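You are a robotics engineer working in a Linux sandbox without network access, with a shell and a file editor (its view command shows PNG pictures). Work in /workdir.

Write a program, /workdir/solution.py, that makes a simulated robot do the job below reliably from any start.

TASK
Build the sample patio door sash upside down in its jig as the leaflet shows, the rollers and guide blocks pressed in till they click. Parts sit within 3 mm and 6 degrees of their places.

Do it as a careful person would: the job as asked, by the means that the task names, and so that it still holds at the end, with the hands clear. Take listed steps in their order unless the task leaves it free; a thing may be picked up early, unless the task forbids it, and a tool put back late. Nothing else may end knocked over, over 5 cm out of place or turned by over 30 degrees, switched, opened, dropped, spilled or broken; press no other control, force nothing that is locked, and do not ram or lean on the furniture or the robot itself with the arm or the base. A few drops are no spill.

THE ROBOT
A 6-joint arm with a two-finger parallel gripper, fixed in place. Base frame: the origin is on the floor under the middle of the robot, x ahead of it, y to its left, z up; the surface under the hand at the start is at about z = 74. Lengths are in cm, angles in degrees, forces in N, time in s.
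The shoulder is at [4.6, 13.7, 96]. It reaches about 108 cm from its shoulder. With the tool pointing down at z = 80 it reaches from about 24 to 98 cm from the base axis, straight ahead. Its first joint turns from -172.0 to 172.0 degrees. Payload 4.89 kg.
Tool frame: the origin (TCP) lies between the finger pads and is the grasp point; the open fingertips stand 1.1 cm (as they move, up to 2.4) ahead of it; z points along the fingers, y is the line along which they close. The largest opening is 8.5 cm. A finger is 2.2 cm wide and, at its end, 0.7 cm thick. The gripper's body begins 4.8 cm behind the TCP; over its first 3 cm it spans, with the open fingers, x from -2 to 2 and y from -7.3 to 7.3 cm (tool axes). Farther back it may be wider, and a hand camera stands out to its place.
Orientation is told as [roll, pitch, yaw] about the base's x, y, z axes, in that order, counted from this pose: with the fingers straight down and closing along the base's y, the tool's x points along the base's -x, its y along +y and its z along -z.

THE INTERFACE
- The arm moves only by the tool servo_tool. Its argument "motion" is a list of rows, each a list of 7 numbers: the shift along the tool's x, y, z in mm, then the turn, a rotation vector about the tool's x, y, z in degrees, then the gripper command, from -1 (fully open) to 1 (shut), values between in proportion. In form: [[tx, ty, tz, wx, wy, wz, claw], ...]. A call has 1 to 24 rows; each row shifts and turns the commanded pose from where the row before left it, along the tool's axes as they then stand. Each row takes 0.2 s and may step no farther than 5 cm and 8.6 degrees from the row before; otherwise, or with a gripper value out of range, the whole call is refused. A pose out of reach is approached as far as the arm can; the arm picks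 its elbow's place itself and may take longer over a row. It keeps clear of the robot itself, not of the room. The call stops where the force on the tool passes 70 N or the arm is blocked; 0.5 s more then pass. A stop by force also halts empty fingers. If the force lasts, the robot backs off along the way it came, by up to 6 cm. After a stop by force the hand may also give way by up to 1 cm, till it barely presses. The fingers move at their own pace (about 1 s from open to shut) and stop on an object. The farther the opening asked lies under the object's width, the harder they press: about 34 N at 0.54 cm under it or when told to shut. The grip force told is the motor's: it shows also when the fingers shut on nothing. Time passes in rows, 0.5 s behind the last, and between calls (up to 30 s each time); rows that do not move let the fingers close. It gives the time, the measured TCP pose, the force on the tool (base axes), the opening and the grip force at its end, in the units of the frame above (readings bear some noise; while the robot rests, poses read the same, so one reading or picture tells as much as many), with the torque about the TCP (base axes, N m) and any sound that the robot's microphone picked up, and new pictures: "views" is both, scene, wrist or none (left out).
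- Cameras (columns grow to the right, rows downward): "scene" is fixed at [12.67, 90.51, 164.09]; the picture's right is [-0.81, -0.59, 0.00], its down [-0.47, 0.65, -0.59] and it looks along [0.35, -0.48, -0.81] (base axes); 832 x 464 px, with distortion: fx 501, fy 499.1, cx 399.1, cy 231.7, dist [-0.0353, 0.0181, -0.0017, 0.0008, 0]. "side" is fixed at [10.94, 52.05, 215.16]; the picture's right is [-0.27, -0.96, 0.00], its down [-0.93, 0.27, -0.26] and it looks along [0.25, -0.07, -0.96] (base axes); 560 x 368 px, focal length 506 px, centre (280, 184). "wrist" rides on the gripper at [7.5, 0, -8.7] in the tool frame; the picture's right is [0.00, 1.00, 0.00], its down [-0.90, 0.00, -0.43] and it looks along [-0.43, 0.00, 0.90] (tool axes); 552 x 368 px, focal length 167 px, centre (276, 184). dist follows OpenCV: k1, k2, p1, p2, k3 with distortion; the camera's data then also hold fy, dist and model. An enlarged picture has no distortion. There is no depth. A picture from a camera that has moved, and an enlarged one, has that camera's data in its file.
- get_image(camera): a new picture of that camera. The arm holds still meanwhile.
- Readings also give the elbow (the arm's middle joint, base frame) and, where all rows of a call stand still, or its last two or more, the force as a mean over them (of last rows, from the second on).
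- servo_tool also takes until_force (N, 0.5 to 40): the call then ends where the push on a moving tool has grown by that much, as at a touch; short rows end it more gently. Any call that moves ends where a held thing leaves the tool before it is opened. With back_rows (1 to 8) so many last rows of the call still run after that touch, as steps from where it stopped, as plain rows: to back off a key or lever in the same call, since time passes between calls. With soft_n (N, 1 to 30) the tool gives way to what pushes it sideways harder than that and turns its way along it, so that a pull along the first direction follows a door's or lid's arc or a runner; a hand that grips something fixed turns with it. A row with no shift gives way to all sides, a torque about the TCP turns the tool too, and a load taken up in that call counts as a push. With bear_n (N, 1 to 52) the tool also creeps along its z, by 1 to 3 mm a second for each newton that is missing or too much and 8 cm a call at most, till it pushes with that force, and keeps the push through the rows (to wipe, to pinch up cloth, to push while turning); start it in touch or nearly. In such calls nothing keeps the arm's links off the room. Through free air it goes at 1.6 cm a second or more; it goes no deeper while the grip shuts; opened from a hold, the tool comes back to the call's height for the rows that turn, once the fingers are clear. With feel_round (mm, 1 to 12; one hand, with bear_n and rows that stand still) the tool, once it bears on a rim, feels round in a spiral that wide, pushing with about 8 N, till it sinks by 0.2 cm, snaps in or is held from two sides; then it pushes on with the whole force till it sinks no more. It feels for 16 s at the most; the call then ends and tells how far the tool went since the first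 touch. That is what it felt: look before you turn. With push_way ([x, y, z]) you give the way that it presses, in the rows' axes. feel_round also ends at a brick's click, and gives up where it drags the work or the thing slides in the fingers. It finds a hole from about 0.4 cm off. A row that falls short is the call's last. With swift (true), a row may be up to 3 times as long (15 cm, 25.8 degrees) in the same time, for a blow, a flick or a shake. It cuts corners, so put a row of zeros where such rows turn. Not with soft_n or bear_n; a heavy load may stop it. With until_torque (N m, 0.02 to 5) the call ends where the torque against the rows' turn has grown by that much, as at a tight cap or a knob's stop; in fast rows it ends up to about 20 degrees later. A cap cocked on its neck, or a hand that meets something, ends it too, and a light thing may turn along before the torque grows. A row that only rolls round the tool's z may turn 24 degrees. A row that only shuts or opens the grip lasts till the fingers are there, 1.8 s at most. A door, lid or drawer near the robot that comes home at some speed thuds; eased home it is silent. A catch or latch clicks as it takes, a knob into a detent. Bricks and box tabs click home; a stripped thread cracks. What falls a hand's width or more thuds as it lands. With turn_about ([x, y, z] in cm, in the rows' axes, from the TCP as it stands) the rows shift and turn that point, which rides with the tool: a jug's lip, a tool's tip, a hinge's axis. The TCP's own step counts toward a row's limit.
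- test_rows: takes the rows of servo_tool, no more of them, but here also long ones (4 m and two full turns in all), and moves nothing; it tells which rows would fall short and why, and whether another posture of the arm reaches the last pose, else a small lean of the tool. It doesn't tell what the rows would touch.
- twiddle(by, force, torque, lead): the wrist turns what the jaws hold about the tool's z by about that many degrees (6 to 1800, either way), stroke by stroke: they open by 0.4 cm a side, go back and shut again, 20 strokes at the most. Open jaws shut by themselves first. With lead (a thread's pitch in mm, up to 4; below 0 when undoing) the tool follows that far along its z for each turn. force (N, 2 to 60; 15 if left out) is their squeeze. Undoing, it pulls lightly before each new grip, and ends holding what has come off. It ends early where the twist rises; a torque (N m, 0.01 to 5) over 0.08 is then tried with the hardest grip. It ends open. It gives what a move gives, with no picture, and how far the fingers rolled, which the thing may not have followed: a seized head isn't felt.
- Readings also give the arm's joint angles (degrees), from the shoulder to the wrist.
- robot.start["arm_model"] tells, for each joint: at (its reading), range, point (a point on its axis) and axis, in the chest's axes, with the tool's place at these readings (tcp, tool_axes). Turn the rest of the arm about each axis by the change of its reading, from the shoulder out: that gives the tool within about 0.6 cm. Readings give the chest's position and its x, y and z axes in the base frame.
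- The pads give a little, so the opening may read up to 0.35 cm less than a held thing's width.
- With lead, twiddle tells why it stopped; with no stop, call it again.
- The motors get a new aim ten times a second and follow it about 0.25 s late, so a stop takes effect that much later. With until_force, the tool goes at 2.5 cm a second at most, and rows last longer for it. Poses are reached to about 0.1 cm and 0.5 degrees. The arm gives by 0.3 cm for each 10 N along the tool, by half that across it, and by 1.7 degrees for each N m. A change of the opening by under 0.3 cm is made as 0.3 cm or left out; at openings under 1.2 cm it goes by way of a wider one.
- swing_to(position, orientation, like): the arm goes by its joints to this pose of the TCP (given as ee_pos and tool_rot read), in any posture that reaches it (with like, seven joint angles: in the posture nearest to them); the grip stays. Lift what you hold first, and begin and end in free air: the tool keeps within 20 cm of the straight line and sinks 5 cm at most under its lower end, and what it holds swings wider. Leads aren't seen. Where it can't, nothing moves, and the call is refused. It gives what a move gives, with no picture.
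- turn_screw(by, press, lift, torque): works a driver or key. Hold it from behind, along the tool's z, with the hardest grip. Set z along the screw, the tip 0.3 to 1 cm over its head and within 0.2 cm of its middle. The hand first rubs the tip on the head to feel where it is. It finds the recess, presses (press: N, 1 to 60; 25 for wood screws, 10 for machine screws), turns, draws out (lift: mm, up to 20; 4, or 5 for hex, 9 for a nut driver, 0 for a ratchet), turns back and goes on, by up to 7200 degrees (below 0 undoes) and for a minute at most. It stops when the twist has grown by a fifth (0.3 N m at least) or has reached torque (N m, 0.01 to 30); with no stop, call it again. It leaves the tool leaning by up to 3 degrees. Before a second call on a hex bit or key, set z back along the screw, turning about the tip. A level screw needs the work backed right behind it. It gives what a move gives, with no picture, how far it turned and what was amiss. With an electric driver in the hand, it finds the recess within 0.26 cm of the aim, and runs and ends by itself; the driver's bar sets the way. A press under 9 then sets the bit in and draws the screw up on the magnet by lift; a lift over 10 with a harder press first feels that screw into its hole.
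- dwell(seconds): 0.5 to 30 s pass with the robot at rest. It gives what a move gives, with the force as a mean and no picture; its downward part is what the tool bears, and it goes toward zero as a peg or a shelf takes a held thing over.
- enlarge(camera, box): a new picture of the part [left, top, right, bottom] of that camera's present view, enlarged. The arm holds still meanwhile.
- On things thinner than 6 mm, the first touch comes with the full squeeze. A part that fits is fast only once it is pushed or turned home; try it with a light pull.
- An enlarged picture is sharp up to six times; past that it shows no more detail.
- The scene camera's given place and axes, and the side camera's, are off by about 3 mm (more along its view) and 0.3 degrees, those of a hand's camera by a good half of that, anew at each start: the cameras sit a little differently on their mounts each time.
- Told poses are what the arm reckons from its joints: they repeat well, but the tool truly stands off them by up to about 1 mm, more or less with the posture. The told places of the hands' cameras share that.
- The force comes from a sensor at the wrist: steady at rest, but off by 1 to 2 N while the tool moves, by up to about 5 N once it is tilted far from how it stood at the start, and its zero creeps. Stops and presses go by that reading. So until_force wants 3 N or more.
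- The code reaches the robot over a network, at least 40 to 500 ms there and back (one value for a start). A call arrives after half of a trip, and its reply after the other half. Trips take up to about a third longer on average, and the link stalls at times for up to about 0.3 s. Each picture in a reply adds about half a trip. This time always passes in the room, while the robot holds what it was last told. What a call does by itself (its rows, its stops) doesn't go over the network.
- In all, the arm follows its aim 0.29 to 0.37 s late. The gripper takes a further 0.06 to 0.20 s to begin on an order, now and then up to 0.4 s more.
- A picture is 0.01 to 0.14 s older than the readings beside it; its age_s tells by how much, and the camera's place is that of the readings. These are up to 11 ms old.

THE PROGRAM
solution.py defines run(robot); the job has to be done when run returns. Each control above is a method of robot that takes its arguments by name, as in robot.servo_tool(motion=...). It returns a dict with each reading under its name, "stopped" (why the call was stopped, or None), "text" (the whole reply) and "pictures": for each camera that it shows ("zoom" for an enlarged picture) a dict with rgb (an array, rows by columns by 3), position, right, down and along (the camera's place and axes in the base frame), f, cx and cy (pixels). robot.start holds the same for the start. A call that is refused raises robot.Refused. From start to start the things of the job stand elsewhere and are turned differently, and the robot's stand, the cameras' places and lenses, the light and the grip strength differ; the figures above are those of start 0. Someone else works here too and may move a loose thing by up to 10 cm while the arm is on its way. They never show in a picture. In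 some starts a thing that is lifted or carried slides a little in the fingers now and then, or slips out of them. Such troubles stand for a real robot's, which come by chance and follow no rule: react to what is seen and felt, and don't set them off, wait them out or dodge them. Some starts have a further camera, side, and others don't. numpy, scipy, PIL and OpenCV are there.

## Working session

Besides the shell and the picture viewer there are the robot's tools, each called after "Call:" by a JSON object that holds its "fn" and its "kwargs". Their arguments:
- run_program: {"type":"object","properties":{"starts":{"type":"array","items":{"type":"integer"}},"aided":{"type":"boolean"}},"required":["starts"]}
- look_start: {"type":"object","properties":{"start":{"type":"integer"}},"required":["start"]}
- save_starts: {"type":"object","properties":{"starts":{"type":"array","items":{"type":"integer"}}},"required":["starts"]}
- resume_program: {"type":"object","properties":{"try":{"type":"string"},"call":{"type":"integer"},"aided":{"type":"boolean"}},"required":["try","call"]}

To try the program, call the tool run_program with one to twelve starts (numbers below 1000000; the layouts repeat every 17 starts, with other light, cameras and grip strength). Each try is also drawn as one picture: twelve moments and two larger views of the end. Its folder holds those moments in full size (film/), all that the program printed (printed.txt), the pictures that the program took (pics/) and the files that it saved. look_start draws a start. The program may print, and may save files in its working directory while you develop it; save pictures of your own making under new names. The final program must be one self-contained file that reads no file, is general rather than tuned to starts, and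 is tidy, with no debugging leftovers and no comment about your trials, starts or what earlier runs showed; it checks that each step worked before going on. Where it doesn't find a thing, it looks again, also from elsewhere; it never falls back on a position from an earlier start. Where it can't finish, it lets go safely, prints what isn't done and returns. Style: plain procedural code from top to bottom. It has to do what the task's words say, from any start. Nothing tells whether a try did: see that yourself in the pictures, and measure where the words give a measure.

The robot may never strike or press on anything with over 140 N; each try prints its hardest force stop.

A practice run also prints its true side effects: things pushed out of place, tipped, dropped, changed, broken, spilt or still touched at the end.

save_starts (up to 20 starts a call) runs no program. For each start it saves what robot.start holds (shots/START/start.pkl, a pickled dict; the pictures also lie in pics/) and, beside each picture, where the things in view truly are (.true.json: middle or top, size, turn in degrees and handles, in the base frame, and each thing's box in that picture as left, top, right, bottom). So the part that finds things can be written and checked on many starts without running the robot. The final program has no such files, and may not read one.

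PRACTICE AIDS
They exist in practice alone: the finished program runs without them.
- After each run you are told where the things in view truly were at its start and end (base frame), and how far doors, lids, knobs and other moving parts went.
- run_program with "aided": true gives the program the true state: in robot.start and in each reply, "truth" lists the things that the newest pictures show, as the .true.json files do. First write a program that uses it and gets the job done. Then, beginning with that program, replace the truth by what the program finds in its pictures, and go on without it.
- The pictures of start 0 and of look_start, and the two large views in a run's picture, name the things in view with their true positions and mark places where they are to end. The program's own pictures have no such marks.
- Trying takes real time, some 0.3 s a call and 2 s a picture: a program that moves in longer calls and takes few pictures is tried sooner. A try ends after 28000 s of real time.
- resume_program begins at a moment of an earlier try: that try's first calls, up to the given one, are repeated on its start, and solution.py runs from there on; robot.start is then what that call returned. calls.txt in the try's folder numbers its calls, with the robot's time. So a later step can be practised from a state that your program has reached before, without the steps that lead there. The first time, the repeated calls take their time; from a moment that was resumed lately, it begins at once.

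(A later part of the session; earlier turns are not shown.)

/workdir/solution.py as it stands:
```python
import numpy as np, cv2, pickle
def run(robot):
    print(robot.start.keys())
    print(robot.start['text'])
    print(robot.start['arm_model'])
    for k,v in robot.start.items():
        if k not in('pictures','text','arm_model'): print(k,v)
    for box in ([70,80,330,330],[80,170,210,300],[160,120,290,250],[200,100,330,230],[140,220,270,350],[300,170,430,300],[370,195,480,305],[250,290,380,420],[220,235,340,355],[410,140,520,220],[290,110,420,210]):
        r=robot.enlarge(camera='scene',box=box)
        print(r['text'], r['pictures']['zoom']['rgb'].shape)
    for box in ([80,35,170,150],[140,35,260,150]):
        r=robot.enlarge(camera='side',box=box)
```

View /workdir/pics/m1.png

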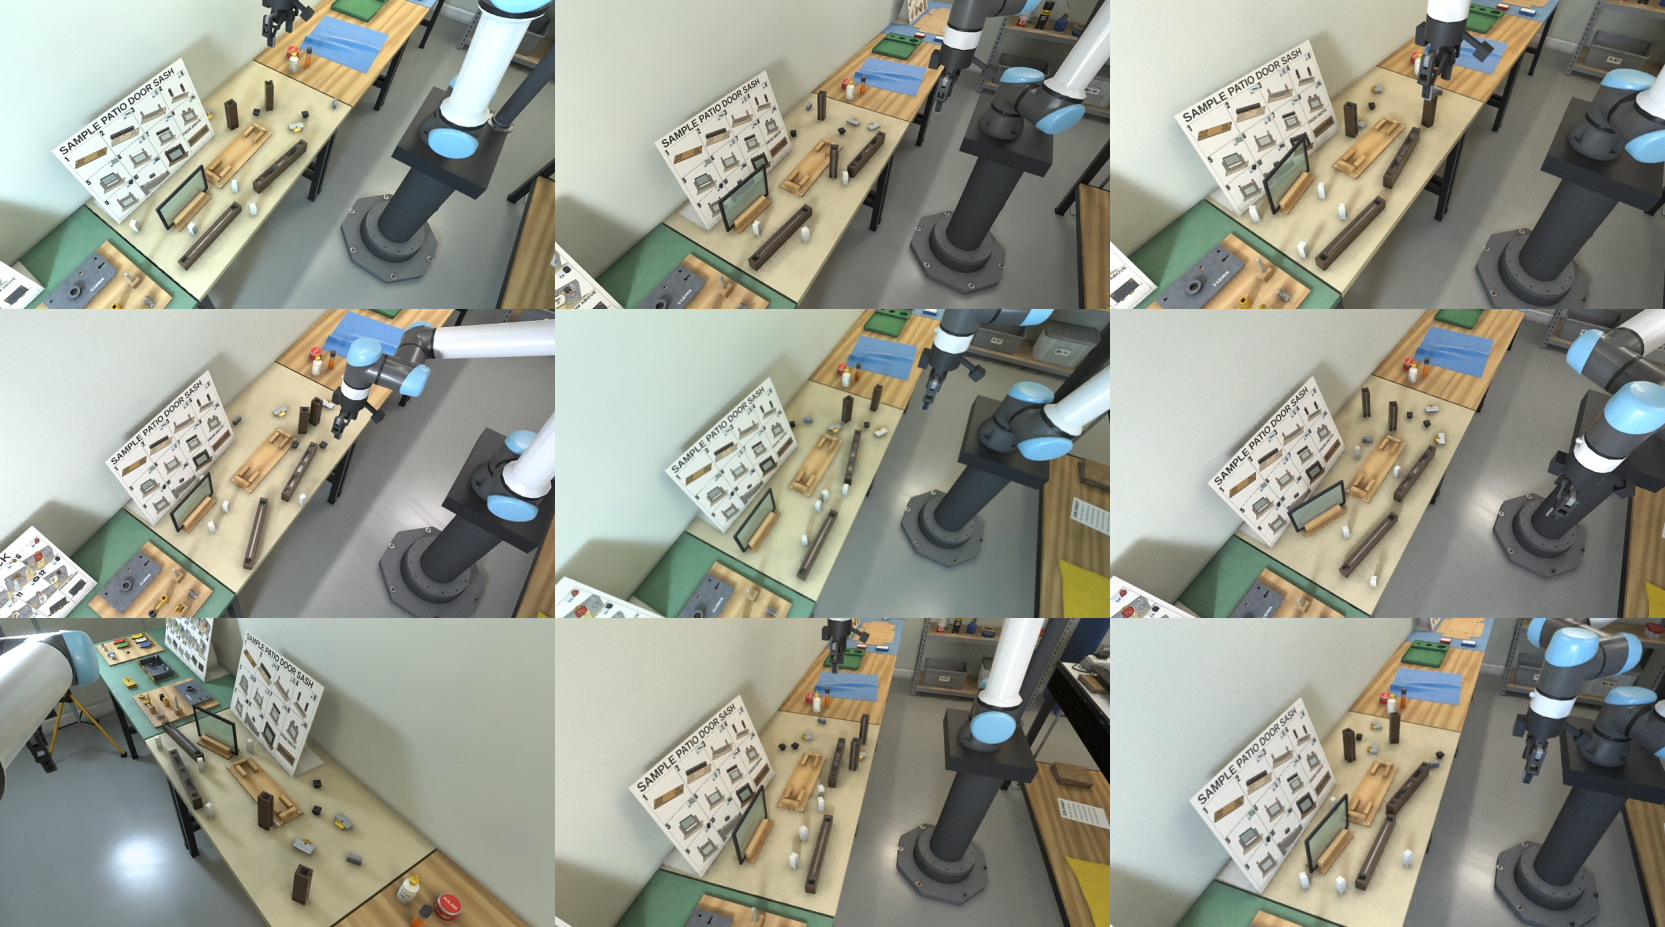

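View /workdir/pics/m2.png

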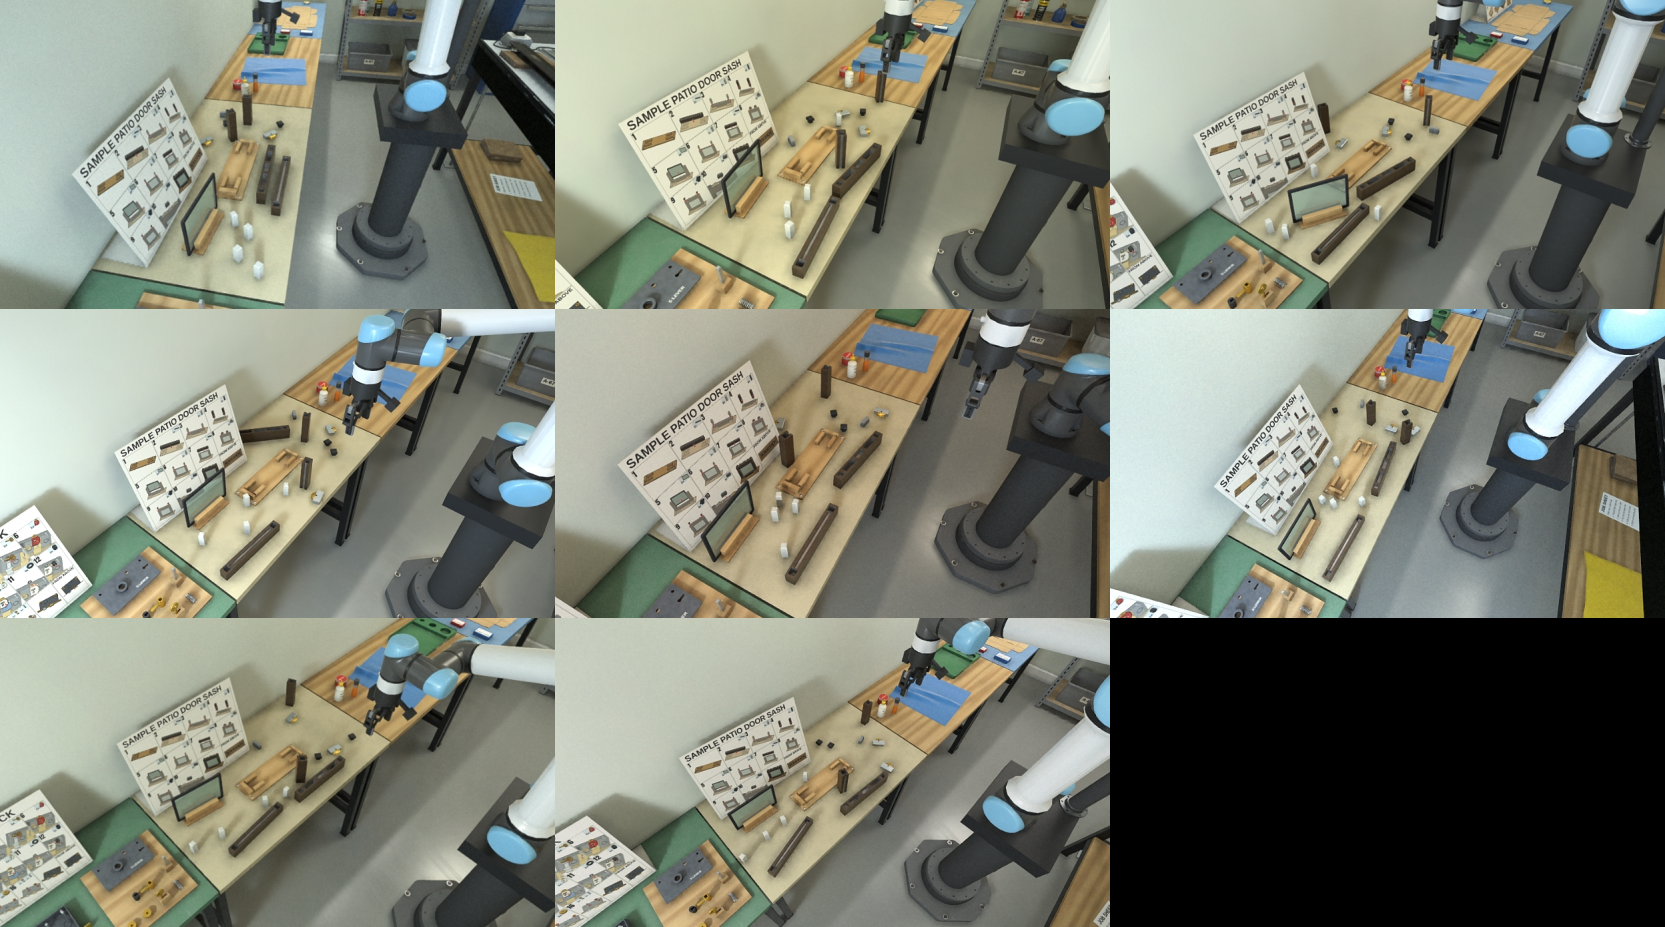

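```bash
cd /workdir; python3 -c "
import pickle,json,glob,numpy as np
for i in range(17):
    s=pickle.load(open(f'shots/{i}/start.pkl','rb'))
    print('=====',i,s['ee_pos'],s['tool_rot'],s['chest position'],s['joint angles'],list(s['pictures']), np.round(s['arm_model']['point'][0],1))
    p=s['pictures']['scene']; print('scene',p['position'],p['along'],p['f'],p['rgb'].shape,p.get('dist'), 'wrist',s['pictures']['wrist']['f'],s['pictures']['wrist']['rgb'].shape, s['pictures']['wrist'].get('dist'))
    T={}
    for f in glob.glob(f'shots/{i}/pics/*.true.json'):
        for t in json.load(open(f))['things']:
            T[(t['name'],tuple(t['centre']))]=t
    print('; '.join(f\"{t['name']} {t['centre']} {t['yaw']:.0f}/{t['tilt']}\" for k,t in sorted(T.items())))
    print({t['name']:t['size'] for t in T.values()} if i<3 else '')
"
```

```text
===== 0 [58.96, 18.88, 106.2] [-0.2, -0.1, 0.3] [-0.01, 0.01, 96.0] [5.9, 8.3, 0.0, 93.0, 101.4, 90.2, 5.6] ['scene', 'wrist', 'side'] [6. 0. 0.]
scene [ 12.67  90.51 164.09] [ 0.347  -0.4778 -0.807 ] 501.0 (464, 832, 3) [-0.0353  0.0181 -0.0017  0.0008  0.    ] wrist 167.3 (368, 552, 3) None
acrylic pane [57.2, 67.4, 81.5] -90/2; corner peg [41.0, 56.9, 76.5] -129/0; corner peg [50.3, 53.8, 76.5] 32/0; corner peg [51.1, 71.7, 76.5] 2/0; corner peg [64.7, 80.7, 76.5] 114/0; dust seal [43.3, 3.6, 75.2] -63/0; guide block [49.2, 15.1, 75.1] 136/0; guide block [64.1, 24.6, 75.1] 112/0; head rail [46.0, 69.7, 75.6] -92/0; oil bottle [67.0, -4.3, 78.9] -90/0; roller rail [43.3, 39.2, 76.2] -97/0; sash roller [48.5, 21.9, 74.7] -135/90; sash roller [78.2, 35.8, 74.7] -90/90; sash stile [62.5, 19.0, 80.0] -43/0; sash stile [67.4, 34.1, 80.0] 73/0; track brush [63.7, -10.3, 78.3] -90/0
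{'head rail': [23.0, 2.6, 3.2], 'corner peg': [1.6, 1.6, 5.0], 'sash stile': [3.2, 2.6, 12.0], 'acrylic pane': [17.4, 0.6, 13.4], 'roller rail': [23.0, 2.6, 4.4], 'dust seal': [3.6, 1.4, 2.4], 'sash roller': [5.0, 1.4, 3.7], 'guide block': [2.2, 2.2, 2.2], 'oil bottle': [3.4, 3.4, 9.8], 'track brush': [2.2, 2.2, 8.6]}
===== 1 [24.19, 38.94, 106.77] [0.0, 0.0, 0.1] [-0.0, -0.01, 96.0] [46.8, -10.5, 0.0, 110.5, 100.0, 90.0, 46.7] ['scene', 'wrist', 'side'] [6. 0. 0.]
scene [ 16.09 115.9  150.79] [ 0.3665 -0.6528 -0.663 ] 483.9 (464, 832, 3) [-0.0353  0.0181 -0.0017  0.0008  0.    ] wrist 167.3 (368, 552, 3) None
acrylic pane [64.1, 74.6, 81.5] -94/2; corner peg [45.0, 73.8, 76.5] -115/0; corner peg [45.3, 49.3, 76.5] -143/0; corner peg [53.1, 40.8, 76.5] 173/0; corner peg [57.5, 78.8, 76.5] 100/0; dust seal [78.2, 17.5, 75.2] -78/0; guide block [58.2, 26.1, 75.1] 56/0; guide block [73.5, 36.6, 75.1] 131/0; head rail [50.6, 76.7, 75.6] 83/0; roller rail [44.1, 34.3, 76.2] -95/0; sash roller [49.4, 16.3, 74.7] 65/90; sash roller [57.1, 17.3, 74.7] -7/90; sash stile [50.4, 47.7, 80.0] 116/0; sash stile [70.0, 20.8, 80.0] 102/0
{'head rail': [23.0, 2.6, 3.2], 'corner peg': [1.6, 1.6, 5.0], 'sash stile': [3.2, 2.6, 12.0], 'acrylic pane': [17.4, 0.6, 13.4], 'roller rail': [23.0, 2.6, 4.4], 'dust seal': [3.6, 1.4, 2.4], 'sash roller': [5.0, 1.4, 3.7], 'guide block': [2.2, 2.2, 2.2]}
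===== 2 [42.55, 37.7, 106.85] [0.0, 0.1, 0.0] [0.01, -0.02, 95.99] [31.1, 3.1, 0.0, 97.7, 100.8, 90.0, 31.1] ['scene', 'wrist', 'side'] [6. 0. 0.]
scene [ 18.63  97.33 147.08] [ 0.3973 -0.6001 -0.6943] 512.7 (464, 832, 3) [-0.0353  0.0181 -0.0017  0.0008  0.    ] wrist 167.3 (368, 552, 3) None
acrylic pane [70.4, 60.0, 81.5] -80/2; corner peg [54.3, 58.7, 76.5] 31/0; corner peg [55.2, 72.3, 76.5] 9/0; corner peg [63.0, 56.3, 76.5] 113/0; corner peg [72.2, 71.6, 76.5] -40/0; dust seal [59.1, -5.5, 75.2] -7/0; guide block [59.1, 3.0, 75.1] -162/0; guide block [74.1, 16.1, 75.1] -135/0; head rail [49.1, 61.5, 75.6] -95/0; roller rail [51.9, 32.7, 76.2] -81/0; sash roller [72.8, 25.7, 74.7] 7/90; sash roller [79.4, 5.3, 74.7] 124/90; sash stile [53.8, 13.1, 80.0] -12/0; sash stile [71.7, 31.4, 80.0] -172/0
{'head rail': [23.0, 2.6, 3.2], 'corner peg': [1.6, 1.6, 5.0], 'sash stile': [3.2, 2.6, 12.0], 'acrylic pane': [17.4, 0.6, 13.4], 'roller rail': [23.0, 2.6, 4.4], 'dust seal': [3.6, 1.4, 2.4], 'sash roller': [5.0, 1.4, 3.7], 'guide block': [2.2, 2.2, 2.2]}
===== 3 [51.6, 21.89, 98.25] [0.0, 0.0, 0.0] [-0.01, -0.01, 96.0] [10.3, 4.0, 0.0, 109.9, 113.9, 90.0, 10.3] ['scene', 'wrist', 'side'] [6. 0. 0.]
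scene [ 25.88  96.52 191.6 ] [ 0.3251 -0.4445 -0.8347] 611.8 (464, 832, 3) [-0.0353  0.0181 -0.0017  0.0008  0.    ] wrist 167.3 (368, 552, 3) None
acrylic pane [78.6, 62.2, 81.5] -89/2; corner peg [53.5, 39.1, 76.5] -105/0; corner peg [70.7, 63.6, 76.5] -122/0; corner peg [71.5, 55.5, 76.5] 103/0; corner peg [83.6, 52.6, 76.5] -9/0; dust seal [91.7, 24.9, 75.2] -89/0; guide block [59.9, 16.0, 75.1] -91/0; guide block [68.0, 21.8, 75.1] -170/0; head rail [58.8, 56.7, 75.6] 114/0; roller rail [60.2, 30.4, 76.2] -81/0; sash roller [68.9, -2.2, 74.7] -1/90; sash roller [81.0, 12.1, 74.7] -113/90; sash stile [68.5, 8.3, 80.0] 175/0; sash stile [69.9, 14.2, 80.0] -145/0

===== 4 [34.92, 26.43, 108.87] [0.0, 0.0, 0.0] [0.01, 0.01, 96.0] [22.4, -16.8, 0.0, 112.0, 95.3, 90.0, 22.4] ['scene', 'wrist', 'side'] [6. 0. 0.]
scene [ 35.66  91.51 158.75] [ 0.2574 -0.5256 -0.8109] 421.6 (464, 832, 3) [-0.0353  0.0181 -0.0017  0.0008  0.    ] wrist 167.3 (368, 552, 3) None
acrylic pane [67.5, 68.9, 81.5] -92/2; corner peg [49.1, 44.4, 76.5] 99/0; corner peg [53.1, 66.3, 76.5] -58/0; corner peg [54.3, 49.4, 76.5] 150/0; corner peg [54.5, 54.0, 76.5] 97/0; dust seal [76.3, 19.9, 75.2] -165/0; guide block [53.6, 11.9, 75.1] -152/0; guide block [80.9, 25.0, 75.1] -139/0; head rail [49.0, 65.0, 75.6] -90/0; roller rail [52.2, 30.0, 76.2] -77/0; sash roller [47.6, 12.6, 74.7] 57/90; sash roller [64.5, 19.1, 74.7] -144/90; sash stile [54.5, 0.2, 80.0] -97/0; sash stile [62.5, 11.9, 80.0] 66/0

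===== 5 [25.15, 53.37, 102.01] [0.0, 0.0, 0.0] [-0.0, 0.01, 96.0] [56.6, 10.4, 0.0, 96.8, 107.2, 90.0, 56.6] ['scene', 'wrist', 'side'] [6. 0. 0.]
scene [ 43.43 103.2  163.17] [ 0.2768 -0.5112 -0.8137] 478.3 (464, 832, 3) [-0.0353  0.0181 -0.0017  0.0008  0.    ] wrist 167.3 (368, 552, 3) None
acrylic pane [78.9, 72.7, 81.5] -115/2; corner peg [55.6, 82.4, 76.5] 109/0; corner peg [65.9, 47.5, 76.5] 75/0; corner peg [69.6, 73.7, 76.5] 47/0; corner peg [81.6, 46.6, 76.5] -62/0; dust seal [81.9, 39.3, 75.2] -156/0; guide block [66.2, 21.8, 75.1] -43/0; guide block [73.8, 20.9, 75.1] 26/0; head rail [61.8, 73.2, 75.6] -101/0; roller rail [60.5, 44.8, 76.2] -96/0; sash roller [59.3, 26.2, 74.7] 113/90; sash roller [68.0, 13.0, 74.7] 34/90; sash stile [77.2, 28.8, 80.0] 128/0; sash stile [89.2, 27.3, 80.0] 130/0

===== 6 [11.7, 51.78, 105.1] [0.0, 0.0, 0.0] [0.0, 0.0, 96.0] [68.8, 3.0, 0.0, 100.5, 103.5, 90.0, 68.8] ['scene', 'wrist', 'side'] [6. 0. 0.]
scene [ 18.61 -18.85 153.92] [ 0.3949  0.5876 -0.7062] 547.1 (464, 832, 3) [-0.0353  0.0181 -0.0017  0.0008  0.    ] wrist 167.3 (368, 552, 3) None
acrylic pane [56.5, 67.0, 81.5] -70/2; corner peg [40.4, 77.6, 76.5] -114/0; corner peg [41.0, 42.3, 76.5] -74/0; corner peg [47.2, 60.1, 76.5] -117/0; corner peg [64.5, 59.1, 76.5] -169/0; dust seal [63.8, 9.3, 75.2] -57/0; guide block [65.9, 26.6, 75.1] -149/0; guide block [72.5, 34.4, 75.1] -122/0; head rail [47.5, 74.9, 75.6] -84/0; roller rail [40.7, 58.0, 76.2] 83/0; sash roller [56.3, 19.6, 74.7] 113/90; sash roller [69.3, 19.8, 74.7] -93/90; sash stile [46.9, 9.2, 80.0] -61/0; sash stile [51.9, 31.1, 80.0] -68/0

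===== 7 [58.82, 5.29, 104.25] [-0.1, 0.0, 0.0] [-0.01, 0.01, 95.99] [-8.9, 4.6, 0.0, 100.0, 104.6, 90.1, -8.9] ['scene', 'wrist', 'side'] [6. 0. 0.]
scene [ 37.46 105.74 145.18] [ 0.2029 -0.7289 -0.6538] 463.3 (464, 832, 3) [-0.0353  0.0181 -0.0017  0.0008  0.    ] wrist 167.3 (368, 552, 3) None
acrylic pane [68.7, 60.0, 81.5] -90/2; corner peg [54.3, 43.8, 76.5] 27/0; corner peg [55.6, 38.6, 76.5] -144/0; corner peg [55.6, 64.6, 76.5] 164/0; corner peg [55.9, 55.6, 76.5] -33/0; dust seal [67.1, -4.7, 75.2] 165/0; guide block [72.0, 15.9, 75.1] 159/0; guide block [76.5, 17.8, 75.1] 139/0; head rail [50.1, 59.4, 75.6] -87/0; oil bottle [72.0, -14.3, 78.9] -90/0; roller rail [54.2, 21.8, 76.2] -86/0; sash roller [47.5, 14.9, 74.7] -167/90; sash roller [70.0, 7.9, 74.7] 115/90; sash stile [47.8, 4.9, 80.0] 86/0; sash stile [48.3, 21.2, 80.0] 82/0; track brush [68.7, -20.3, 78.3] -90/0

===== 8 [34.07, 42.82, 99.6] [0.0, 0.0, 0.1] [-0.01, -0.0, 95.99] [41.6, 4.1, 0.0, 107.7, 111.8, 90.0, 41.5] ['scene', 'wrist', 'side'] [6. 0. 0.]
scene [ 46.42 110.81 149.81] [ 0.2527 -0.7166 -0.6501] 522.6 (464, 832, 3) [-0.0353  0.0181 -0.0017  0.0008  0.    ] wrist 167.3 (368, 552, 3) None
acrylic pane [75.8, 62.3, 81.5] -99/2; corner peg [56.0, 59.4, 76.5] -29/0; corner peg [68.6, 72.0, 76.5] -116/0; corner peg [77.3, 73.8, 76.5] 136/0; corner peg [81.2, 48.8, 76.5] -17/0; dust seal [57.9, 19.3, 75.2] -143/0; guide block [57.0, 13.6, 75.1] -40/0; guide block [87.4, 13.0, 75.1] 103/0; head rail [64.2, 58.8, 75.6] -91/0; roller rail [62.5, 34.3, 76.2] -103/0; sash roller [80.6, 17.7, 74.7] 109/90; sash roller [84.7, 3.1, 74.7] 137/90; sash stile [74.9, 9.8, 80.0] -147/0; sash stile [86.1, 25.0, 80.0] 151/0

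===== 9 [58.65, 7.32, 103.79] [-0.1, 0.0, 0.0] [0.0, 0.01, 96.0] [-6.7, 4.9, 0.0, 100.5, 105.4, 90.1, -6.6] ['scene', 'wrist', 'side'] [6. 0. 0.]
scene [ 40.46 114.68 144.58] [ 0.135  -0.7666 -0.6277] 489.5 (464, 832, 3) [-0.0353  0.0181 -0.0017  0.0008  0.    ] wrist 167.3 (368, 552, 3) None
acrylic pane [66.0, 64.1, 81.5] -97/2; corner peg [49.4, 74.2, 76.5] 155/0; corner peg [54.2, 63.8, 76.5] 54/0; corner peg [55.2, 70.6, 76.5] 152/0; corner peg [58.8, 60.5, 76.5] -52/0; dust seal [76.6, 8.0, 75.2] -166/0; guide block [53.7, 11.2, 75.1] 37/0; guide block [74.1, 14.4, 75.1] 106/0; head rail [48.4, 43.7, 75.6] 90/0; oil bottle [72.0, -9.3, 78.9] -90/0; roller rail [53.6, 40.2, 76.2] -88/0; sash roller [56.0, 18.3, 74.7] -135/90; sash roller [78.1, 26.3, 74.7] -130/90; sash stile [66.3, 10.9, 80.0] -177/0; sash stile [69.4, 22.1, 80.0] -55/0; track brush [68.7, -15.3, 78.3] -90/0

===== 10 [53.68, 16.04, 98.67] [0.2, 0.1, 0.1] [-0.0, 0.02, 96.01] [3.0, 3.4, 0.0, 110.0, 113.3, 89.8, 3.0] ['scene', 'wrist', 'side'] [6. 0. 0.]
scene [ 28.6  110.42 141.3 ] [ 0.3561 -0.6896 -0.6306] 511.8 (464, 832, 3) [-0.0353  0.0181 -0.0017  0.0008  0.    ] wrist 167.3 (368, 552, 3) None
acrylic pane [75.3, 62.4, 81.5] -83/2; corner peg [58.5, 68.1, 76.5] 171/0; corner peg [60.7, 55.2, 76.5] 107/0; corner peg [62.2, 62.8, 76.5] 110/0; corner peg [68.3, 19.9, 76.5] -49/0; dust seal [77.3, 36.2, 75.2] 140/0; guide block [63.4, 9.2, 75.1] 110/0; guide block [78.0, 22.4, 75.1] -33/0; head rail [52.3, 65.4, 75.6] -85/0; oil bottle [77.0, -9.3, 78.9] -90/0; roller rail [52.5, 40.2, 76.2] -98/0; sash roller [58.6, 19.4, 74.7] -61/90; sash roller [70.2, 12.7, 74.7] 50/90; sash stile [59.0, 38.6, 80.0] 122/0; sash stile [61.7, -3.5, 80.0] 123/0; track brush [73.7, -15.3, 78.3] -90/0

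===== 11 [54.1, 14.78, 105.55] [0.2, 0.0, 0.0] [-0.0, 0.01, 96.02] [1.5, 0.3, 0.0, 102.5, 102.9, 89.8, 1.5] ['scene', 'wrist', 'side'] [6. 0. 0.]
scene [  3.89 127.71 164.72] [ 0.4392 -0.6444 -0.626 ] 611.8 (464, 832, 3) [-0.0353  0.0181 -0.0017  0.0008  0.    ] wrist 167.3 (368, 552, 3) None
acrylic pane [63.6, 68.2, 81.5] -122/2; corner peg [49.3, 59.4, 76.5] -90/0; corner peg [66.6, 79.9, 76.5] 123/0; corner peg [71.9, 81.1, 76.5] 69/0; corner peg [77.1, 55.7, 76.5] 80/0; dust seal [56.2, 11.2, 75.2] 8/0; guide block [62.1, 20.4, 75.1] -2/0; guide block [72.8, 15.5, 75.1] -70/0; head rail [54.1, 70.6, 75.6] -91/0; oil bottle [77.0, -4.3, 78.9] -90/0; roller rail [55.7, 44.8, 76.2] -106/0; sash roller [70.9, 21.5, 74.7] -61/90; sash roller [81.0, 37.2, 74.7] 100/90; sash stile [61.6, 7.3, 80.0] 117/0; sash stile [90.8, 34.1, 80.0] 66/0; track brush [73.7, -10.3, 78.3] -90/0

===== 12 [43.6, 30.69, 106.14] [0.0, 0.0, 0.1] [0.02, -0.01, 95.99] [23.1, -2.3, 0.0, 104.3, 101.9, 89.9, 23.1] ['scene', 'wrist', 'side'] [6. 0. 0.]
scene [  9.51 114.96 176.84] [ 0.4367 -0.557  -0.7064] 611.8 (464, 832, 3) [-0.0353  0.0181 -0.0017  0.0008  0.    ] wrist 167.3 (368, 552, 3) None
acrylic pane [74.4, 62.7, 81.5] -90/2; corner peg [59.4, 41.0, 76.5] 33/0; corner peg [59.6, 61.0, 76.5] -40/0; corner peg [66.6, 52.7, 76.5] 156/0; corner peg [67.3, 72.3, 76.5] 27/0; dust seal [81.1, 5.5, 75.2] -47/0; guide block [56.9, 14.8, 75.1] 43/0; guide block [61.5, 11.8, 75.1] 162/0; head rail [54.0, 65.6, 75.6] -93/0; roller rail [83.8, 24.7, 76.2] 47/0; sash roller [50.3, 36.3, 74.7] 104/90; sash roller [64.6, 3.8, 74.7] -41/90; sash stile [56.5, 34.0, 80.0] 103/0; sash stile [70.0, 14.3, 80.0] -66/0

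===== 13 [32.0, 40.7, 106.91] [-0.1, 0.0, 0.0] [-0.01, -0.0, 96.01] [41.3, -2.8, 0.0, 103.5, 100.7, 90.1, 41.3] ['scene', 'wrist', 'side'] [6. 0. 0.]
scene [ 33.14 108.52 154.22] [ 0.3122 -0.5803 -0.7522] 519.4 (464, 832, 3) [-0.0353  0.0181 -0.0017  0.0008  0.    ] wrist 167.3 (368, 552, 3) None
acrylic pane [73.3, 79.5, 81.5] -89/2; corner peg [59.4, 77.8, 76.5] 119/0; corner peg [63.5, 65.4, 76.5] 13/0; corner peg [67.0, 70.2, 76.5] -156/0; corner peg [68.7, 65.5, 76.5] -152/0; dust seal [61.1, 24.2, 75.2] -98/0; guide block [66.1, 30.4, 75.1] -156/0; guide block [72.2, 25.7, 75.1] 126/0; head rail [54.6, 71.9, 75.6] -90/0; roller rail [55.8, 41.4, 76.2] -98/0; sash roller [58.2, 16.7, 74.7] -174/90; sash roller [86.5, 38.6, 74.7] 110/90; sash stile [74.7, 51.5, 80.0] -105/0; sash stile [80.0, 16.6, 80.0] -86/0

===== 14 [54.17, 3.99, 105.07] [0.0, 0.0, 0.1] [0.0, 0.0, 96.0] [-11.4, -2.2, 0.0, 105.8, 103.6, 90.0, -11.4] ['scene', 'wrist', 'side'] [6. 0. 0.]
scene [ 30.16  85.39 165.03] [ 0.2361 -0.4908 -0.8387] 414.2 (464, 832, 3) [-0.0353  0.0181 -0.0017  0.0008  0.    ] wrist 167.3 (368, 552, 3) None
acrylic pane [64.8, 69.1, 81.5] -87/2; corner peg [52.7, 49.6, 76.5] 68/0; corner peg [61.4, 54.7, 76.5] 154/0; corner peg [65.5, 55.3, 76.5] -13/0; corner peg [69.4, 38.8, 76.5] 59/0; dust seal [75.2, 5.8, 75.2] 113/0; guide block [55.5, 2.6, 75.1] -39/0; guide block [84.1, 14.9, 75.1] 137/0; head rail [50.5, 66.2, 75.6] -91/0; oil bottle [72.0, -9.3, 78.9] -90/0; roller rail [51.5, 33.3, 76.2] 97/0; sash roller [48.5, 10.1, 74.7] 71/90; sash roller [57.3, 12.9, 74.7] 3/90; sash stile [49.7, 16.7, 80.0] -126/0; sash stile [66.9, 13.3, 80.0] -98/0; track brush [68.7, -15.3, 78.3] -90/0

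===== 15 [55.01, 10.27, 99.08] [-0.1, 0.0, 0.0] [0.02, 0.0, 95.99] [-3.6, 2.8, 0.0, 109.9, 112.8, 90.1, -3.6] ['scene', 'wrist', 'side'] [6. 0. 0.]
scene [ 14.65  97.2  188.71] [ 0.4438 -0.4311 -0.7856] 611.8 (464, 832, 3) [-0.0353  0.0181 -0.0017  0.0008  0.    ] wrist 167.3 (368, 552, 3) None
acrylic pane [83.1, 61.1, 81.5] -98/2; corner peg [67.5, 36.9, 76.5] -174/0; corner peg [69.8, 44.6, 76.5] 144/0; corner peg [70.6, 62.5, 76.5] 157/0; corner peg [72.9, 71.9, 76.5] 4/0; dust seal [90.9, 28.4, 75.2] -1/0; guide block [68.8, -0.1, 75.1] -17/0; guide block [71.2, 16.5, 75.1] -34/0; head rail [64.6, 53.3, 75.6] -86/0; roller rail [63.6, 24.1, 76.2] -91/0; sash roller [69.1, 9.2, 74.7] -102/90; sash roller [91.7, 8.4, 74.7] -78/90; sash stile [69.1, 28.3, 80.0] -130/0; sash stile [98.7, 2.4, 80.0] -154/0

===== 16 [55.99, 2.4, 105.68] [0.0, 0.0, 0.0] [0.01, -0.01, 96.01] [-12.8, 0.0, 0.0, 102.7, 102.7, 90.0, -12.7] ['scene', 'wrist', 'side'] [6. 0. 0.]
scene [ 20.85  79.64 167.27] [ 0.4121 -0.3969 -0.8202] 417.2 (464, 832, 3) [-0.0353  0.0181 -0.0017  0.0008  0.    ] wrist 167.3 (368, 552, 3) None
acrylic pane [69.2, 65.2, 81.5] -93/2; corner peg [59.2, 78.0, 76.5] -80/0; corner peg [60.3, 67.7, 76.5] -102/0; corner peg [60.6, 59.8, 76.5] 71/0; corner peg [69.2, 41.5, 76.5] -139/0; dust seal [67.5, 10.2, 75.2] 110/0; guide block [74.3, 22.2, 75.1] 100/0; guide block [79.1, 24.7, 75.1] 9/0; head rail [51.9, 63.6, 75.6] 104/0; oil bottle [72.0, -9.3, 78.9] -90/0; roller rail [48.1, 30.3, 76.2] -93/0; sash roller [50.3, 13.2, 74.7] 8/90; sash roller [61.6, 5.4, 74.7] 40/90; sash stile [56.2, 34.4, 80.0] 160/0; sash stile [74.1, -0.1, 80.0] -86/0; track brush [68.7, -15.3, 78.3] -90/0
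```

```bash
mkdir -p /workdir/dev; cd /workdir; cat > dev/base.py <<'EOF'
import numpy as np, cv2, pickle
from scipy.spatial.transform import Rotation as Rot
R0=np.diag([-1.,1,-1])
def rot_of(rpy): return Rot.from_euler('xyz',rpy,degrees=True).as_matrix()@R0
def rpy_of(R): return Rot.from_matrix(R@R0).as_euler('xyz',degrees=True)
class Arm: pass
A=Arm()
def init(robot,claw=-1):
    A.robot=robot; A.r=robot.start; A.claw=claw
def pose():
    return np.array(A.r['ee_pos'],float), rot_of(A.r['tool_rot'])
def rows_to(p0,Ra,p1,Rb,claw,step=4.5,turn=8.0):
    rv=Rot.from_matrix(Ra.T@Rb).as_rotvec(degrees=True)
    n=int(max(1,np.ceil(np.linalg.norm(p1-p0)/step),np.ceil(np.linalg.norm(rv)/turn)))
    rows=[];R=Ra
    for i in range(n):
        rows.append([*(R.T@(p1-p0)/n*10),*(rv/n),claw])
        R=R@Rot.from_rotvec(rv/n,degrees=True).as_matrix()
    return [[float(v) for v in r] for r in rows]
def move(p,R=None,claw=None,step=4.5,**kw):
    if claw is not None: A.claw=claw
    p=np.array(p,float)
    while True:
        p0,Ra=pose()
        if R is None: R=Ra
        rows=rows_to(p0,Ra,p,R,A.claw,step)
        A.r=A.robot.servo_tool(motion=rows[:24],**kw)
        if len(rows)<=24 or A.r['stopped']: return A.r
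def grip(c,n=1):
    A.claw=c
    A.r=A.robot.servo_tool(motion=[[0,0,0,0,0,0,c]]*n)
    return A.r
def say(tag=''):
    r=A.r
    print(tag,'t',r['time'],r['ee_pos'],r['tool_rot'],'F',r['ft_force'],'T',r['torque'],'w',r['gripper_width'],r['gripper_force'],r['stopped'],{k:v for k,v in r.items() if 'sound' in k})
EOF
cat dev/base.py > solution.py; cat >> solution.py <<'EOF'
def run(robot):
    init(robot)
    move([55,30,112]); say()
    move([55,57,112],rot_of([0,-10,0])); say(); print(A.r['text'])
    r=robot.get_image(camera='wrist'); print(r['text'])
    print({k:v for k,v in r['pictures']['wrist'].items() if k!='rgb'})
    move([50,57,108],rot_of([0,-45,0])); say()
    r=robot.get_image(camera='wrist')
    for box in ([138,60,414,244],[138,60,276,152],[276,60,414,152],[138,120,276,212],[276,120,414,212]):
        r=robot.enlarge(camera='wrist',box=box)
        print(r['text'])
        print({k:v for k,v in r['pictures']['zoom'].items() if k!='rgb'}, r['pictures']['zoom']['rgb'].shape)
EOF
```

```text
(no output)
```

Call:
{"fn": "run_program", "kwargs": {"starts": [0]}}

```text
start 0: the program ran to its end; ended at 9 s after 10 calls; force stops 0; side effects: none; picture: runs/003_start0/film.png
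truly, at the start (base frame, cm): head rail middle [46.0, 69.7, 75.6], turned -92.0 degrees; corner peg middle [51.1, 71.7, 76.5], turned 2.0 degrees; corner peg middle [50.3, 53.8, 76.5], turned 32.0 degrees; corner peg middle [41.0, 56.9, 76.5], turned -129.0 degrees; corner peg middle [64.7, 80.7, 76.5], turned 114.0 degrees; sash stile middle [62.5, 19.0, 80.0], turned -43.0 degrees; sash stile middle [67.4, 34.1, 80.0], turned 73.0 degrees; acrylic pane middle [57.2, 67.4, 81.5], turned -90.0 degrees; roller rail middle [43.3, 39.2, 76.2], turned -97.0 degrees; dust seal middle [43.3, 3.6, 75.2], turned -63.0 degrees; sash roller middle [48.5, 21.9, 74.7], turned -135.0 degrees; guide block middle [64.1, 24.6, 75.1], turned 112.0 degrees; sash roller middle [78.2, 35.8, 74.7], turned -90.0 degrees; guide block middle [49.2, 15.1, 75.1], turned 136.0 degrees; oil bottle middle [67.0, -4.3, 78.9], turned -90.0 degrees; track brush middle [63.7, -10.3, 78.3], turned -90.0 degrees
truly, at the end (base frame, cm): head rail middle [46.0, 69.7, 75.6], turned -92.0 degrees; corner peg middle [51.1, 71.7, 76.5], turned 2.0 degrees; corner peg middle [50.3, 53.8, 76.5], turned 32.0 degrees; corner peg middle [41.0, 56.9, 76.5], turned -129.0 degrees; corner peg middle [64.7, 80.7, 76.5], turned 114.0 degrees; sash stile middle [62.5, 19.0, 80.0], turned -43.0 degrees; sash stile middle [67.4, 34.1, 80.0], turned 73.0 degrees; acrylic pane middle [57.2, 67.4, 81.5], turned -90.0 degrees; roller rail middle [43.3, 39.2, 76.2], turned -97.0 degrees; dust seal middle [43.3, 3.6, 75.2], turned -63.0 degrees; sash roller middle [48.5, 21.9, 74.7], turned -135.0 degrees; guide block middle [64.1, 24.6, 75.1], turned 112.0 degrees; sash roller middle [78.2, 35.8, 74.7], turned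 -90.0 degrees; guide block middle [49.2, 15.1, 75.1], turned 136.0 degrees; leaflet middle [76.4, 61.9, 88.7], turned -90.0 degrees; pane holder middle [57.4, 67.4, 75.5], turned -90.0 degrees
 t 1.6 [54.95, 30.04, 112.02] [-0.2, -0.2, 0.3] F [-0.2, -0.4, 0.2] T [0.06, -0.02, -0.01] w 8.52 0.0 None {}
 t 3.9 [54.99, 56.94, 111.98] [-0.2, -9.8, 0.1] F [-0.1, 0.1, -0.1] T [0.0, -0.03, 0.01] w 8.52 0.1 None {}
time: 3.9
ee_pos: [54.99, 56.94, 111.98]
tool_rot: [-0.2, -9.8, 0.1]
ft_force: [-0.1, 0.1, -0.1]
torque: [0.0, -0.03, 0.01]
gripper_width: 8.52
gripper_force: 0.1
joint angles: [41.2, 31.6, 0.0, 55.0, 93.9, 96.6, 40.7]
elbow: [22.3, 15.21, 132.2]
joints allow a turn about the tool's z of: [130.0, -210.0]
chest position: [-0.01, 0.01, 96.0]
chest axes: [[1.0, 0.0001, 0.0], [-0.0001, 1.0, 0.0], [0.0, 0.0, 1.0]]
taken
{'position': array([ 46.15,  56.98, 119.33]), 'right': array([-1.e-03,  1.e+00, -4.e-04]), 'down': array([0.8164, 0.001 , 0.5776]), 'along': array([ 5.776e-01,  3.000e-04, -8.164e-01]), 'f': 167.3, 'cx': 276.0, 'cy': 184.0, 'age_s': 0.037}
 t 6.4 [49.99, 57.06, 107.97] [0.4, -45.0, -0.5] F [0.5, 0.1, -0.7] T [0.04, -0.04, -0.01] w 8.52 0.1 None {}
2.00 times; it has an f, cx and cy of its own
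{'position': array([ 38.62,  57.1 , 108.86]), 'right': array([0.004, 1.   , 0.005]), 'down': array([ 0.3341, -0.006 ,  0.9425]), 'along': array([ 0.9425, -0.0021, -0.3342]), 'f': 334.7, 'cx': 276.0, 'cy': 248.0, 'age_s': 0.048} (368, 552, 3)
4.00 times; it has an f, cx and cy of its own
{'position': array([ 38.62,  57.1 , 108.86]), 'right': array([0.004 , 1.    , 0.0051]), 'down': array([ 0.3342, -0.006 ,  0.9425]), 'along': array([ 0.9425, -0.002 , -0.3342]), 'f': 669.3, 'cx': 552.0, 'cy': 496.0, 'age_s': 0.032} (368, 552, 3)
4.00 times; it has an f, cx and cy of its own
{'position': array([ 38.62,  57.1 , 108.86]), 'right': array([0.004 , 1.    , 0.0051]), 'down': array([ 0.3342, -0.006 ,  0.9425]), 'along': array([ 0.9425, -0.002 , -0.3342]), 'f': 669.3, 'cx': 0.0, 'cy': 496.0, 'age_s': 0.036} (368, 552, 3)
4.00 times; it has an f, cx and cy of its own
{'position': array([ 38.62,  57.1 , 108.86]), 'right': array([0.004 , 1.    , 0.0051]), 'down': array([ 0.3342, -0.006 ,  0.9425]), 'along': array([ 0.9425, -0.002 , -0.3342]), 'f': 669.3, 'cx': 552.0, 'cy': 256.0, 'age_s': 0.053} (368, 552, 3)
4.00 times; it has an f, cx and cy of its own
{'position': array([ 38.62,  57.1 , 108.86]), 'right': array([0.004 , 1.    , 0.0051]), 'down': array([ 0.3342, -0.006 ,  0.9425]), 'along': array([ 0.9425, -0.002 , -0.3342]), 'f': 669.3, 'cx': 0.0, 'cy': 256.0, 'age_s': 0.047} (368, 552, 3)
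```

```bash
cd /workdir; ls runs/003_start0/pics; python3 -c "
import cv2,numpy as np,glob
f=sorted(glob.glob('runs/003_start0/pics/*.png'))[3:]
print(f)
ims=[cv2.imread(x) for x in f]
cv2.imwrite('pics/a.png',np.vstack([np.hstack(ims[0:3]),np.hstack(ims[3:6])]))
"
```

```text
000_scene.json
000_scene.png
000_side.json
000_side.png
000_wrist.json
000_wrist.png
003_wrist.json
003_wrist.png
006_wrist.json
006_wrist.png
007_zoom.json
007_zoom.png
008_zoom.json
008_zoom.png
009_zoom.json
009_zoom.png
010_zoom.json
010_zoom.png
011_zoom.json
011_zoom.png
['runs/003_start0/pics/003_wrist.png', 'runs/003_start0/pics/006_wrist.png', 'runs/003_start0/pics/007_zoom.png', 'runs/003_start0/pics/008_zoom.png', 'runs/003_start0/pics/009_zoom.png', 'runs/003_start0/pics/010_zoom.png', 'runs/003_start0/pics/011_zoom.png']
```

View /workdir/pics/a.png

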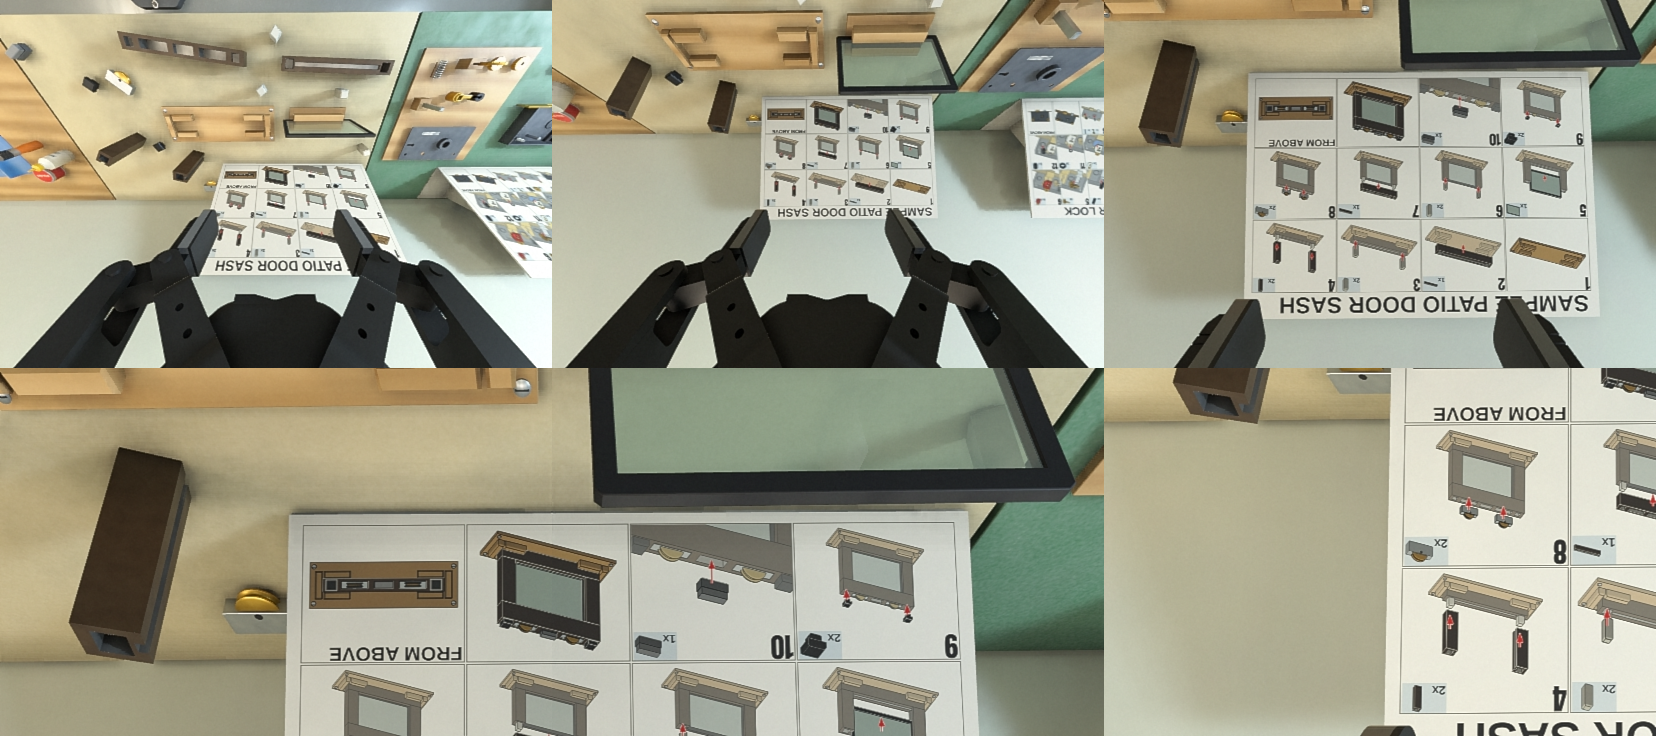

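```bash
cd /workdir; cat >> dev/base.py <<'EOF'
CAMP=np.array([7.5,0,-8.7]); _a=np.array([-0.4305,0,0.9026]); _a/=np.linalg.norm(_a)
CAMR=np.array([[0,1,0],np.cross(_a,[0,1,0]),_a])
def wrist_px(P):
    p,R=pose(); q=CAMR@(R.T@(np.array(P,float)-p)-CAMP)
    return np.array([276+167.3*q[0]/q[2],184+167.3*q[1]/q[2]])
def zoom_at(P,k):
    u,v=wrist_px(P); w,h=276/k,184/k
    u=min(max(u,w),552-w); v=min(max(v,h),368-h)
    r=A.robot.enlarge(camera='wrist',box=[round(u-w),round(v-h),round(u+w),round(v+h)])
    return r['pictures']['zoom']
EOF
cat dev/base.py > solution.py; cat >> solution.py <<'EOF'
def run(robot):
    init(robot)
    move([55,30,112]); 
    for j,y in enumerate([72,52]):
        move([62,y,102],rot_of([0,-40,0])); say()
        for i in range(3):
            for dy in (5,-5):
                zoom_at([76.4+(0.6-i)*2.6,y+dy,88.7+(0.6-i)*8.6],5)
    move([55,50,105],rot_of([0,0,0]))
    def look(P,h,yaw,pitch,k):
        R=rot_of([0,pitch,yaw])
        c=np.array(P)-R@(CAMR[2]*0.95-CAMR[1]*0.15)*h
        p=c-R@CAMP
        move([p[0],p[1],max(p[2],100)],R); move(p,R); say(); zoom_at(P,k); move([p[0],p[1],max(p[2],100)],R)
    look([46,69.7,77],28,0,15,1.9)
    look([43.3,39.2,78],24,0,15,1.6)
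    look([57,40,76],28,0,15,1.7)
    look([48.5,21.9,75],24,0,0,5)
    look([49.2,15.1,75],24,0,-10,6)
    look([43.3,3.6,75],24,0,-10,6)
    look([62.5,19,86],22,0,15,6)
    look([67.4,34.1,86],22,0,15,6)
    look([50.3,53.8,77],25,0,-10,6)
EOF
```

```text
(no output)
```

Call:
{"fn": "run_program", "kwargs": {"starts": [0], "aided": true}}

```text
start 0: the program ran to its end; ended at 62 s after 52 calls; force stops 0; side effects: none; picture: runs/004_start0/film.png
truly, at the start (base frame, cm): head rail middle [46.0, 69.7, 75.6], turned -92.0 degrees; corner peg middle [51.1, 71.7, 76.5], turned 2.0 degrees; corner peg middle [50.3, 53.8, 76.5], turned 32.0 degrees; corner peg middle [41.0, 56.9, 76.5], turned -129.0 degrees; corner peg middle [64.7, 80.7, 76.5], turned 114.0 degrees; sash stile middle [62.5, 19.0, 80.0], turned -43.0 degrees; sash stile middle [67.4, 34.1, 80.0], turned 73.0 degrees; acrylic pane middle [57.2, 67.4, 81.5], turned -90.0 degrees; roller rail middle [43.3, 39.2, 76.2], turned -97.0 degrees; dust seal middle [43.3, 3.6, 75.2], turned -63.0 degrees; sash roller middle [48.5, 21.9, 74.7], turned -135.0 degrees; guide block middle [64.1, 24.6, 75.1], turned 112.0 degrees; sash roller middle [78.2, 35.8, 74.7], turned -90.0 degrees; guide block middle [49.2, 15.1, 75.1], turned 136.0 degrees; oil bottle middle [67.0, -4.3, 78.9], turned -90.0 degrees; track brush middle [63.7, -10.3, 78.3], turned -90.0 degrees
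truly, at the end (base frame, cm): head rail middle [46.0, 69.7, 75.6], turned -92.0 degrees; corner peg middle [51.1, 71.7, 76.5], turned 2.0 degrees; corner peg middle [50.3, 53.8, 76.5], turned 32.0 degrees; corner peg middle [41.0, 56.9, 76.5], turned -129.0 degrees; corner peg middle [64.7, 80.7, 76.5], turned 114.0 degrees; sash stile middle [62.5, 19.0, 80.0], turned -43.0 degrees; sash stile middle [67.4, 34.1, 80.0], turned 73.0 degrees; acrylic pane middle [57.2, 67.4, 81.5], turned -90.0 degrees; roller rail middle [43.3, 39.2, 76.2], turned -97.0 degrees; dust seal middle [43.3, 3.6, 75.2], turned -63.0 degrees; sash roller middle [48.5, 21.9, 74.7], turned -135.0 degrees; guide block middle [64.1, 24.6, 75.1], turned 112.0 degrees; sash roller middle [78.2, 35.8, 74.7], turned -90.0 degrees; guide block middle [49.2, 15.1, 75.1], turned 136.0 degrees; pane holder middle [57.4, 67.4, 75.5], turned -90.0 degrees; leaflet middle [76.4, 61.9, 88.7], turned -90.0 degrees
 t 4.7 [61.91, 71.97, 101.92] [0.0, -39.9, -0.2] F [0.0, 0.4, -1.0] T [-0.01, -0.12, -0.04] w 8.52 0.1 None {}
 t 9.5 [62.07, 52.04, 102.1] [0.3, -39.9, 0.1] F [0.0, 0.8, -0.8] T [-0.05, -0.09, -0.08] w 8.52 0.1 None {}
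 t 17.8 [50.38, 69.65, 93.5] [-0.1, 14.8, 0.1] F [-0.2, -0.4, 0.8] T [0.05, -0.03, 0.0] w 8.52 0.1 None {}
 t 23.6 [47.72, 39.18, 90.78] [-0.3, 15.1, 0.0] F [-0.4, -0.3, 0.5] T [0.03, -0.06, 0.01] w 8.52 0.1 None {}
 t 28.9 [61.32, 40.04, 92.55] [0.0, 14.8, 0.1] F [-0.1, -0.2, 0.9] T [0.02, -0.03, 0.0] w 8.52 0.0 None {}
 t 34.3 [49.48, 21.88, 88.46] [-0.5, -0.1, -0.4] F [0.2, 0.0, 0.4] T [0.01, 0.05, 0.01] w 8.52 0.0 None {}
 t 39.3 [47.79, 15.04, 88.43] [-0.4, -10.0, 0.0] F [-0.4, 0.1, -0.1] T [0.01, -0.05, 0.02] w 8.52 0.0 None {}
 t 44.5 [41.9, 3.56, 88.42] [-0.1, -9.7, 0.0] F [-0.2, 0.1, 0.7] T [-0.01, -0.02, 0.0] w 8.52 0.0 None {}
 t 50.2 [66.92, 18.96, 96.87] [0.2, 15.0, 0.0] F [-0.2, -0.4, 0.7] T [0.04, -0.02, 0.0] w 8.52 0.1 None {}
 t 54.9 [71.84, 34.1, 96.85] [0.0, 15.0, -0.1] F [-0.4, -0.4, 1.2] T [0.06, -0.08, 0.0] w 8.52 0.1 None {}
 t 60.4 [48.5, 53.77, 91.25] [0.1, -10.0, -0.1] F [-0.2, 0.1, 0.3] T [-0.01, -0.02, 0.0] w 8.52 0.0 None {}
```

```bash
cd /workdir; python3 -c "
import cv2,numpy as np,glob
f=sorted(glob.glob('runs/004_start0/pics/*zoom.png'))
print(len(f))
ims=[cv2.imread(x) for x in f]
L=[cv2.rotate(i,cv2.ROTATE_180) for i in ims[:12]]
cv2.imwrite('pics/a.png',np.vstack([np.hstack([L[2*i],L[2*i+1]]) for i in range(3)]))
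cv2.imwrite('pics/b.png',np.vstack([np.hstack([L[6+2*i],L[6+2*i+1]]) for i in range(3)]))
cv2.imwrite('pics/c.png',np.vstack([np.hstack(ims[12+3*i:15+3*i]) for i in range(3)]))
"
```

```text
21
```

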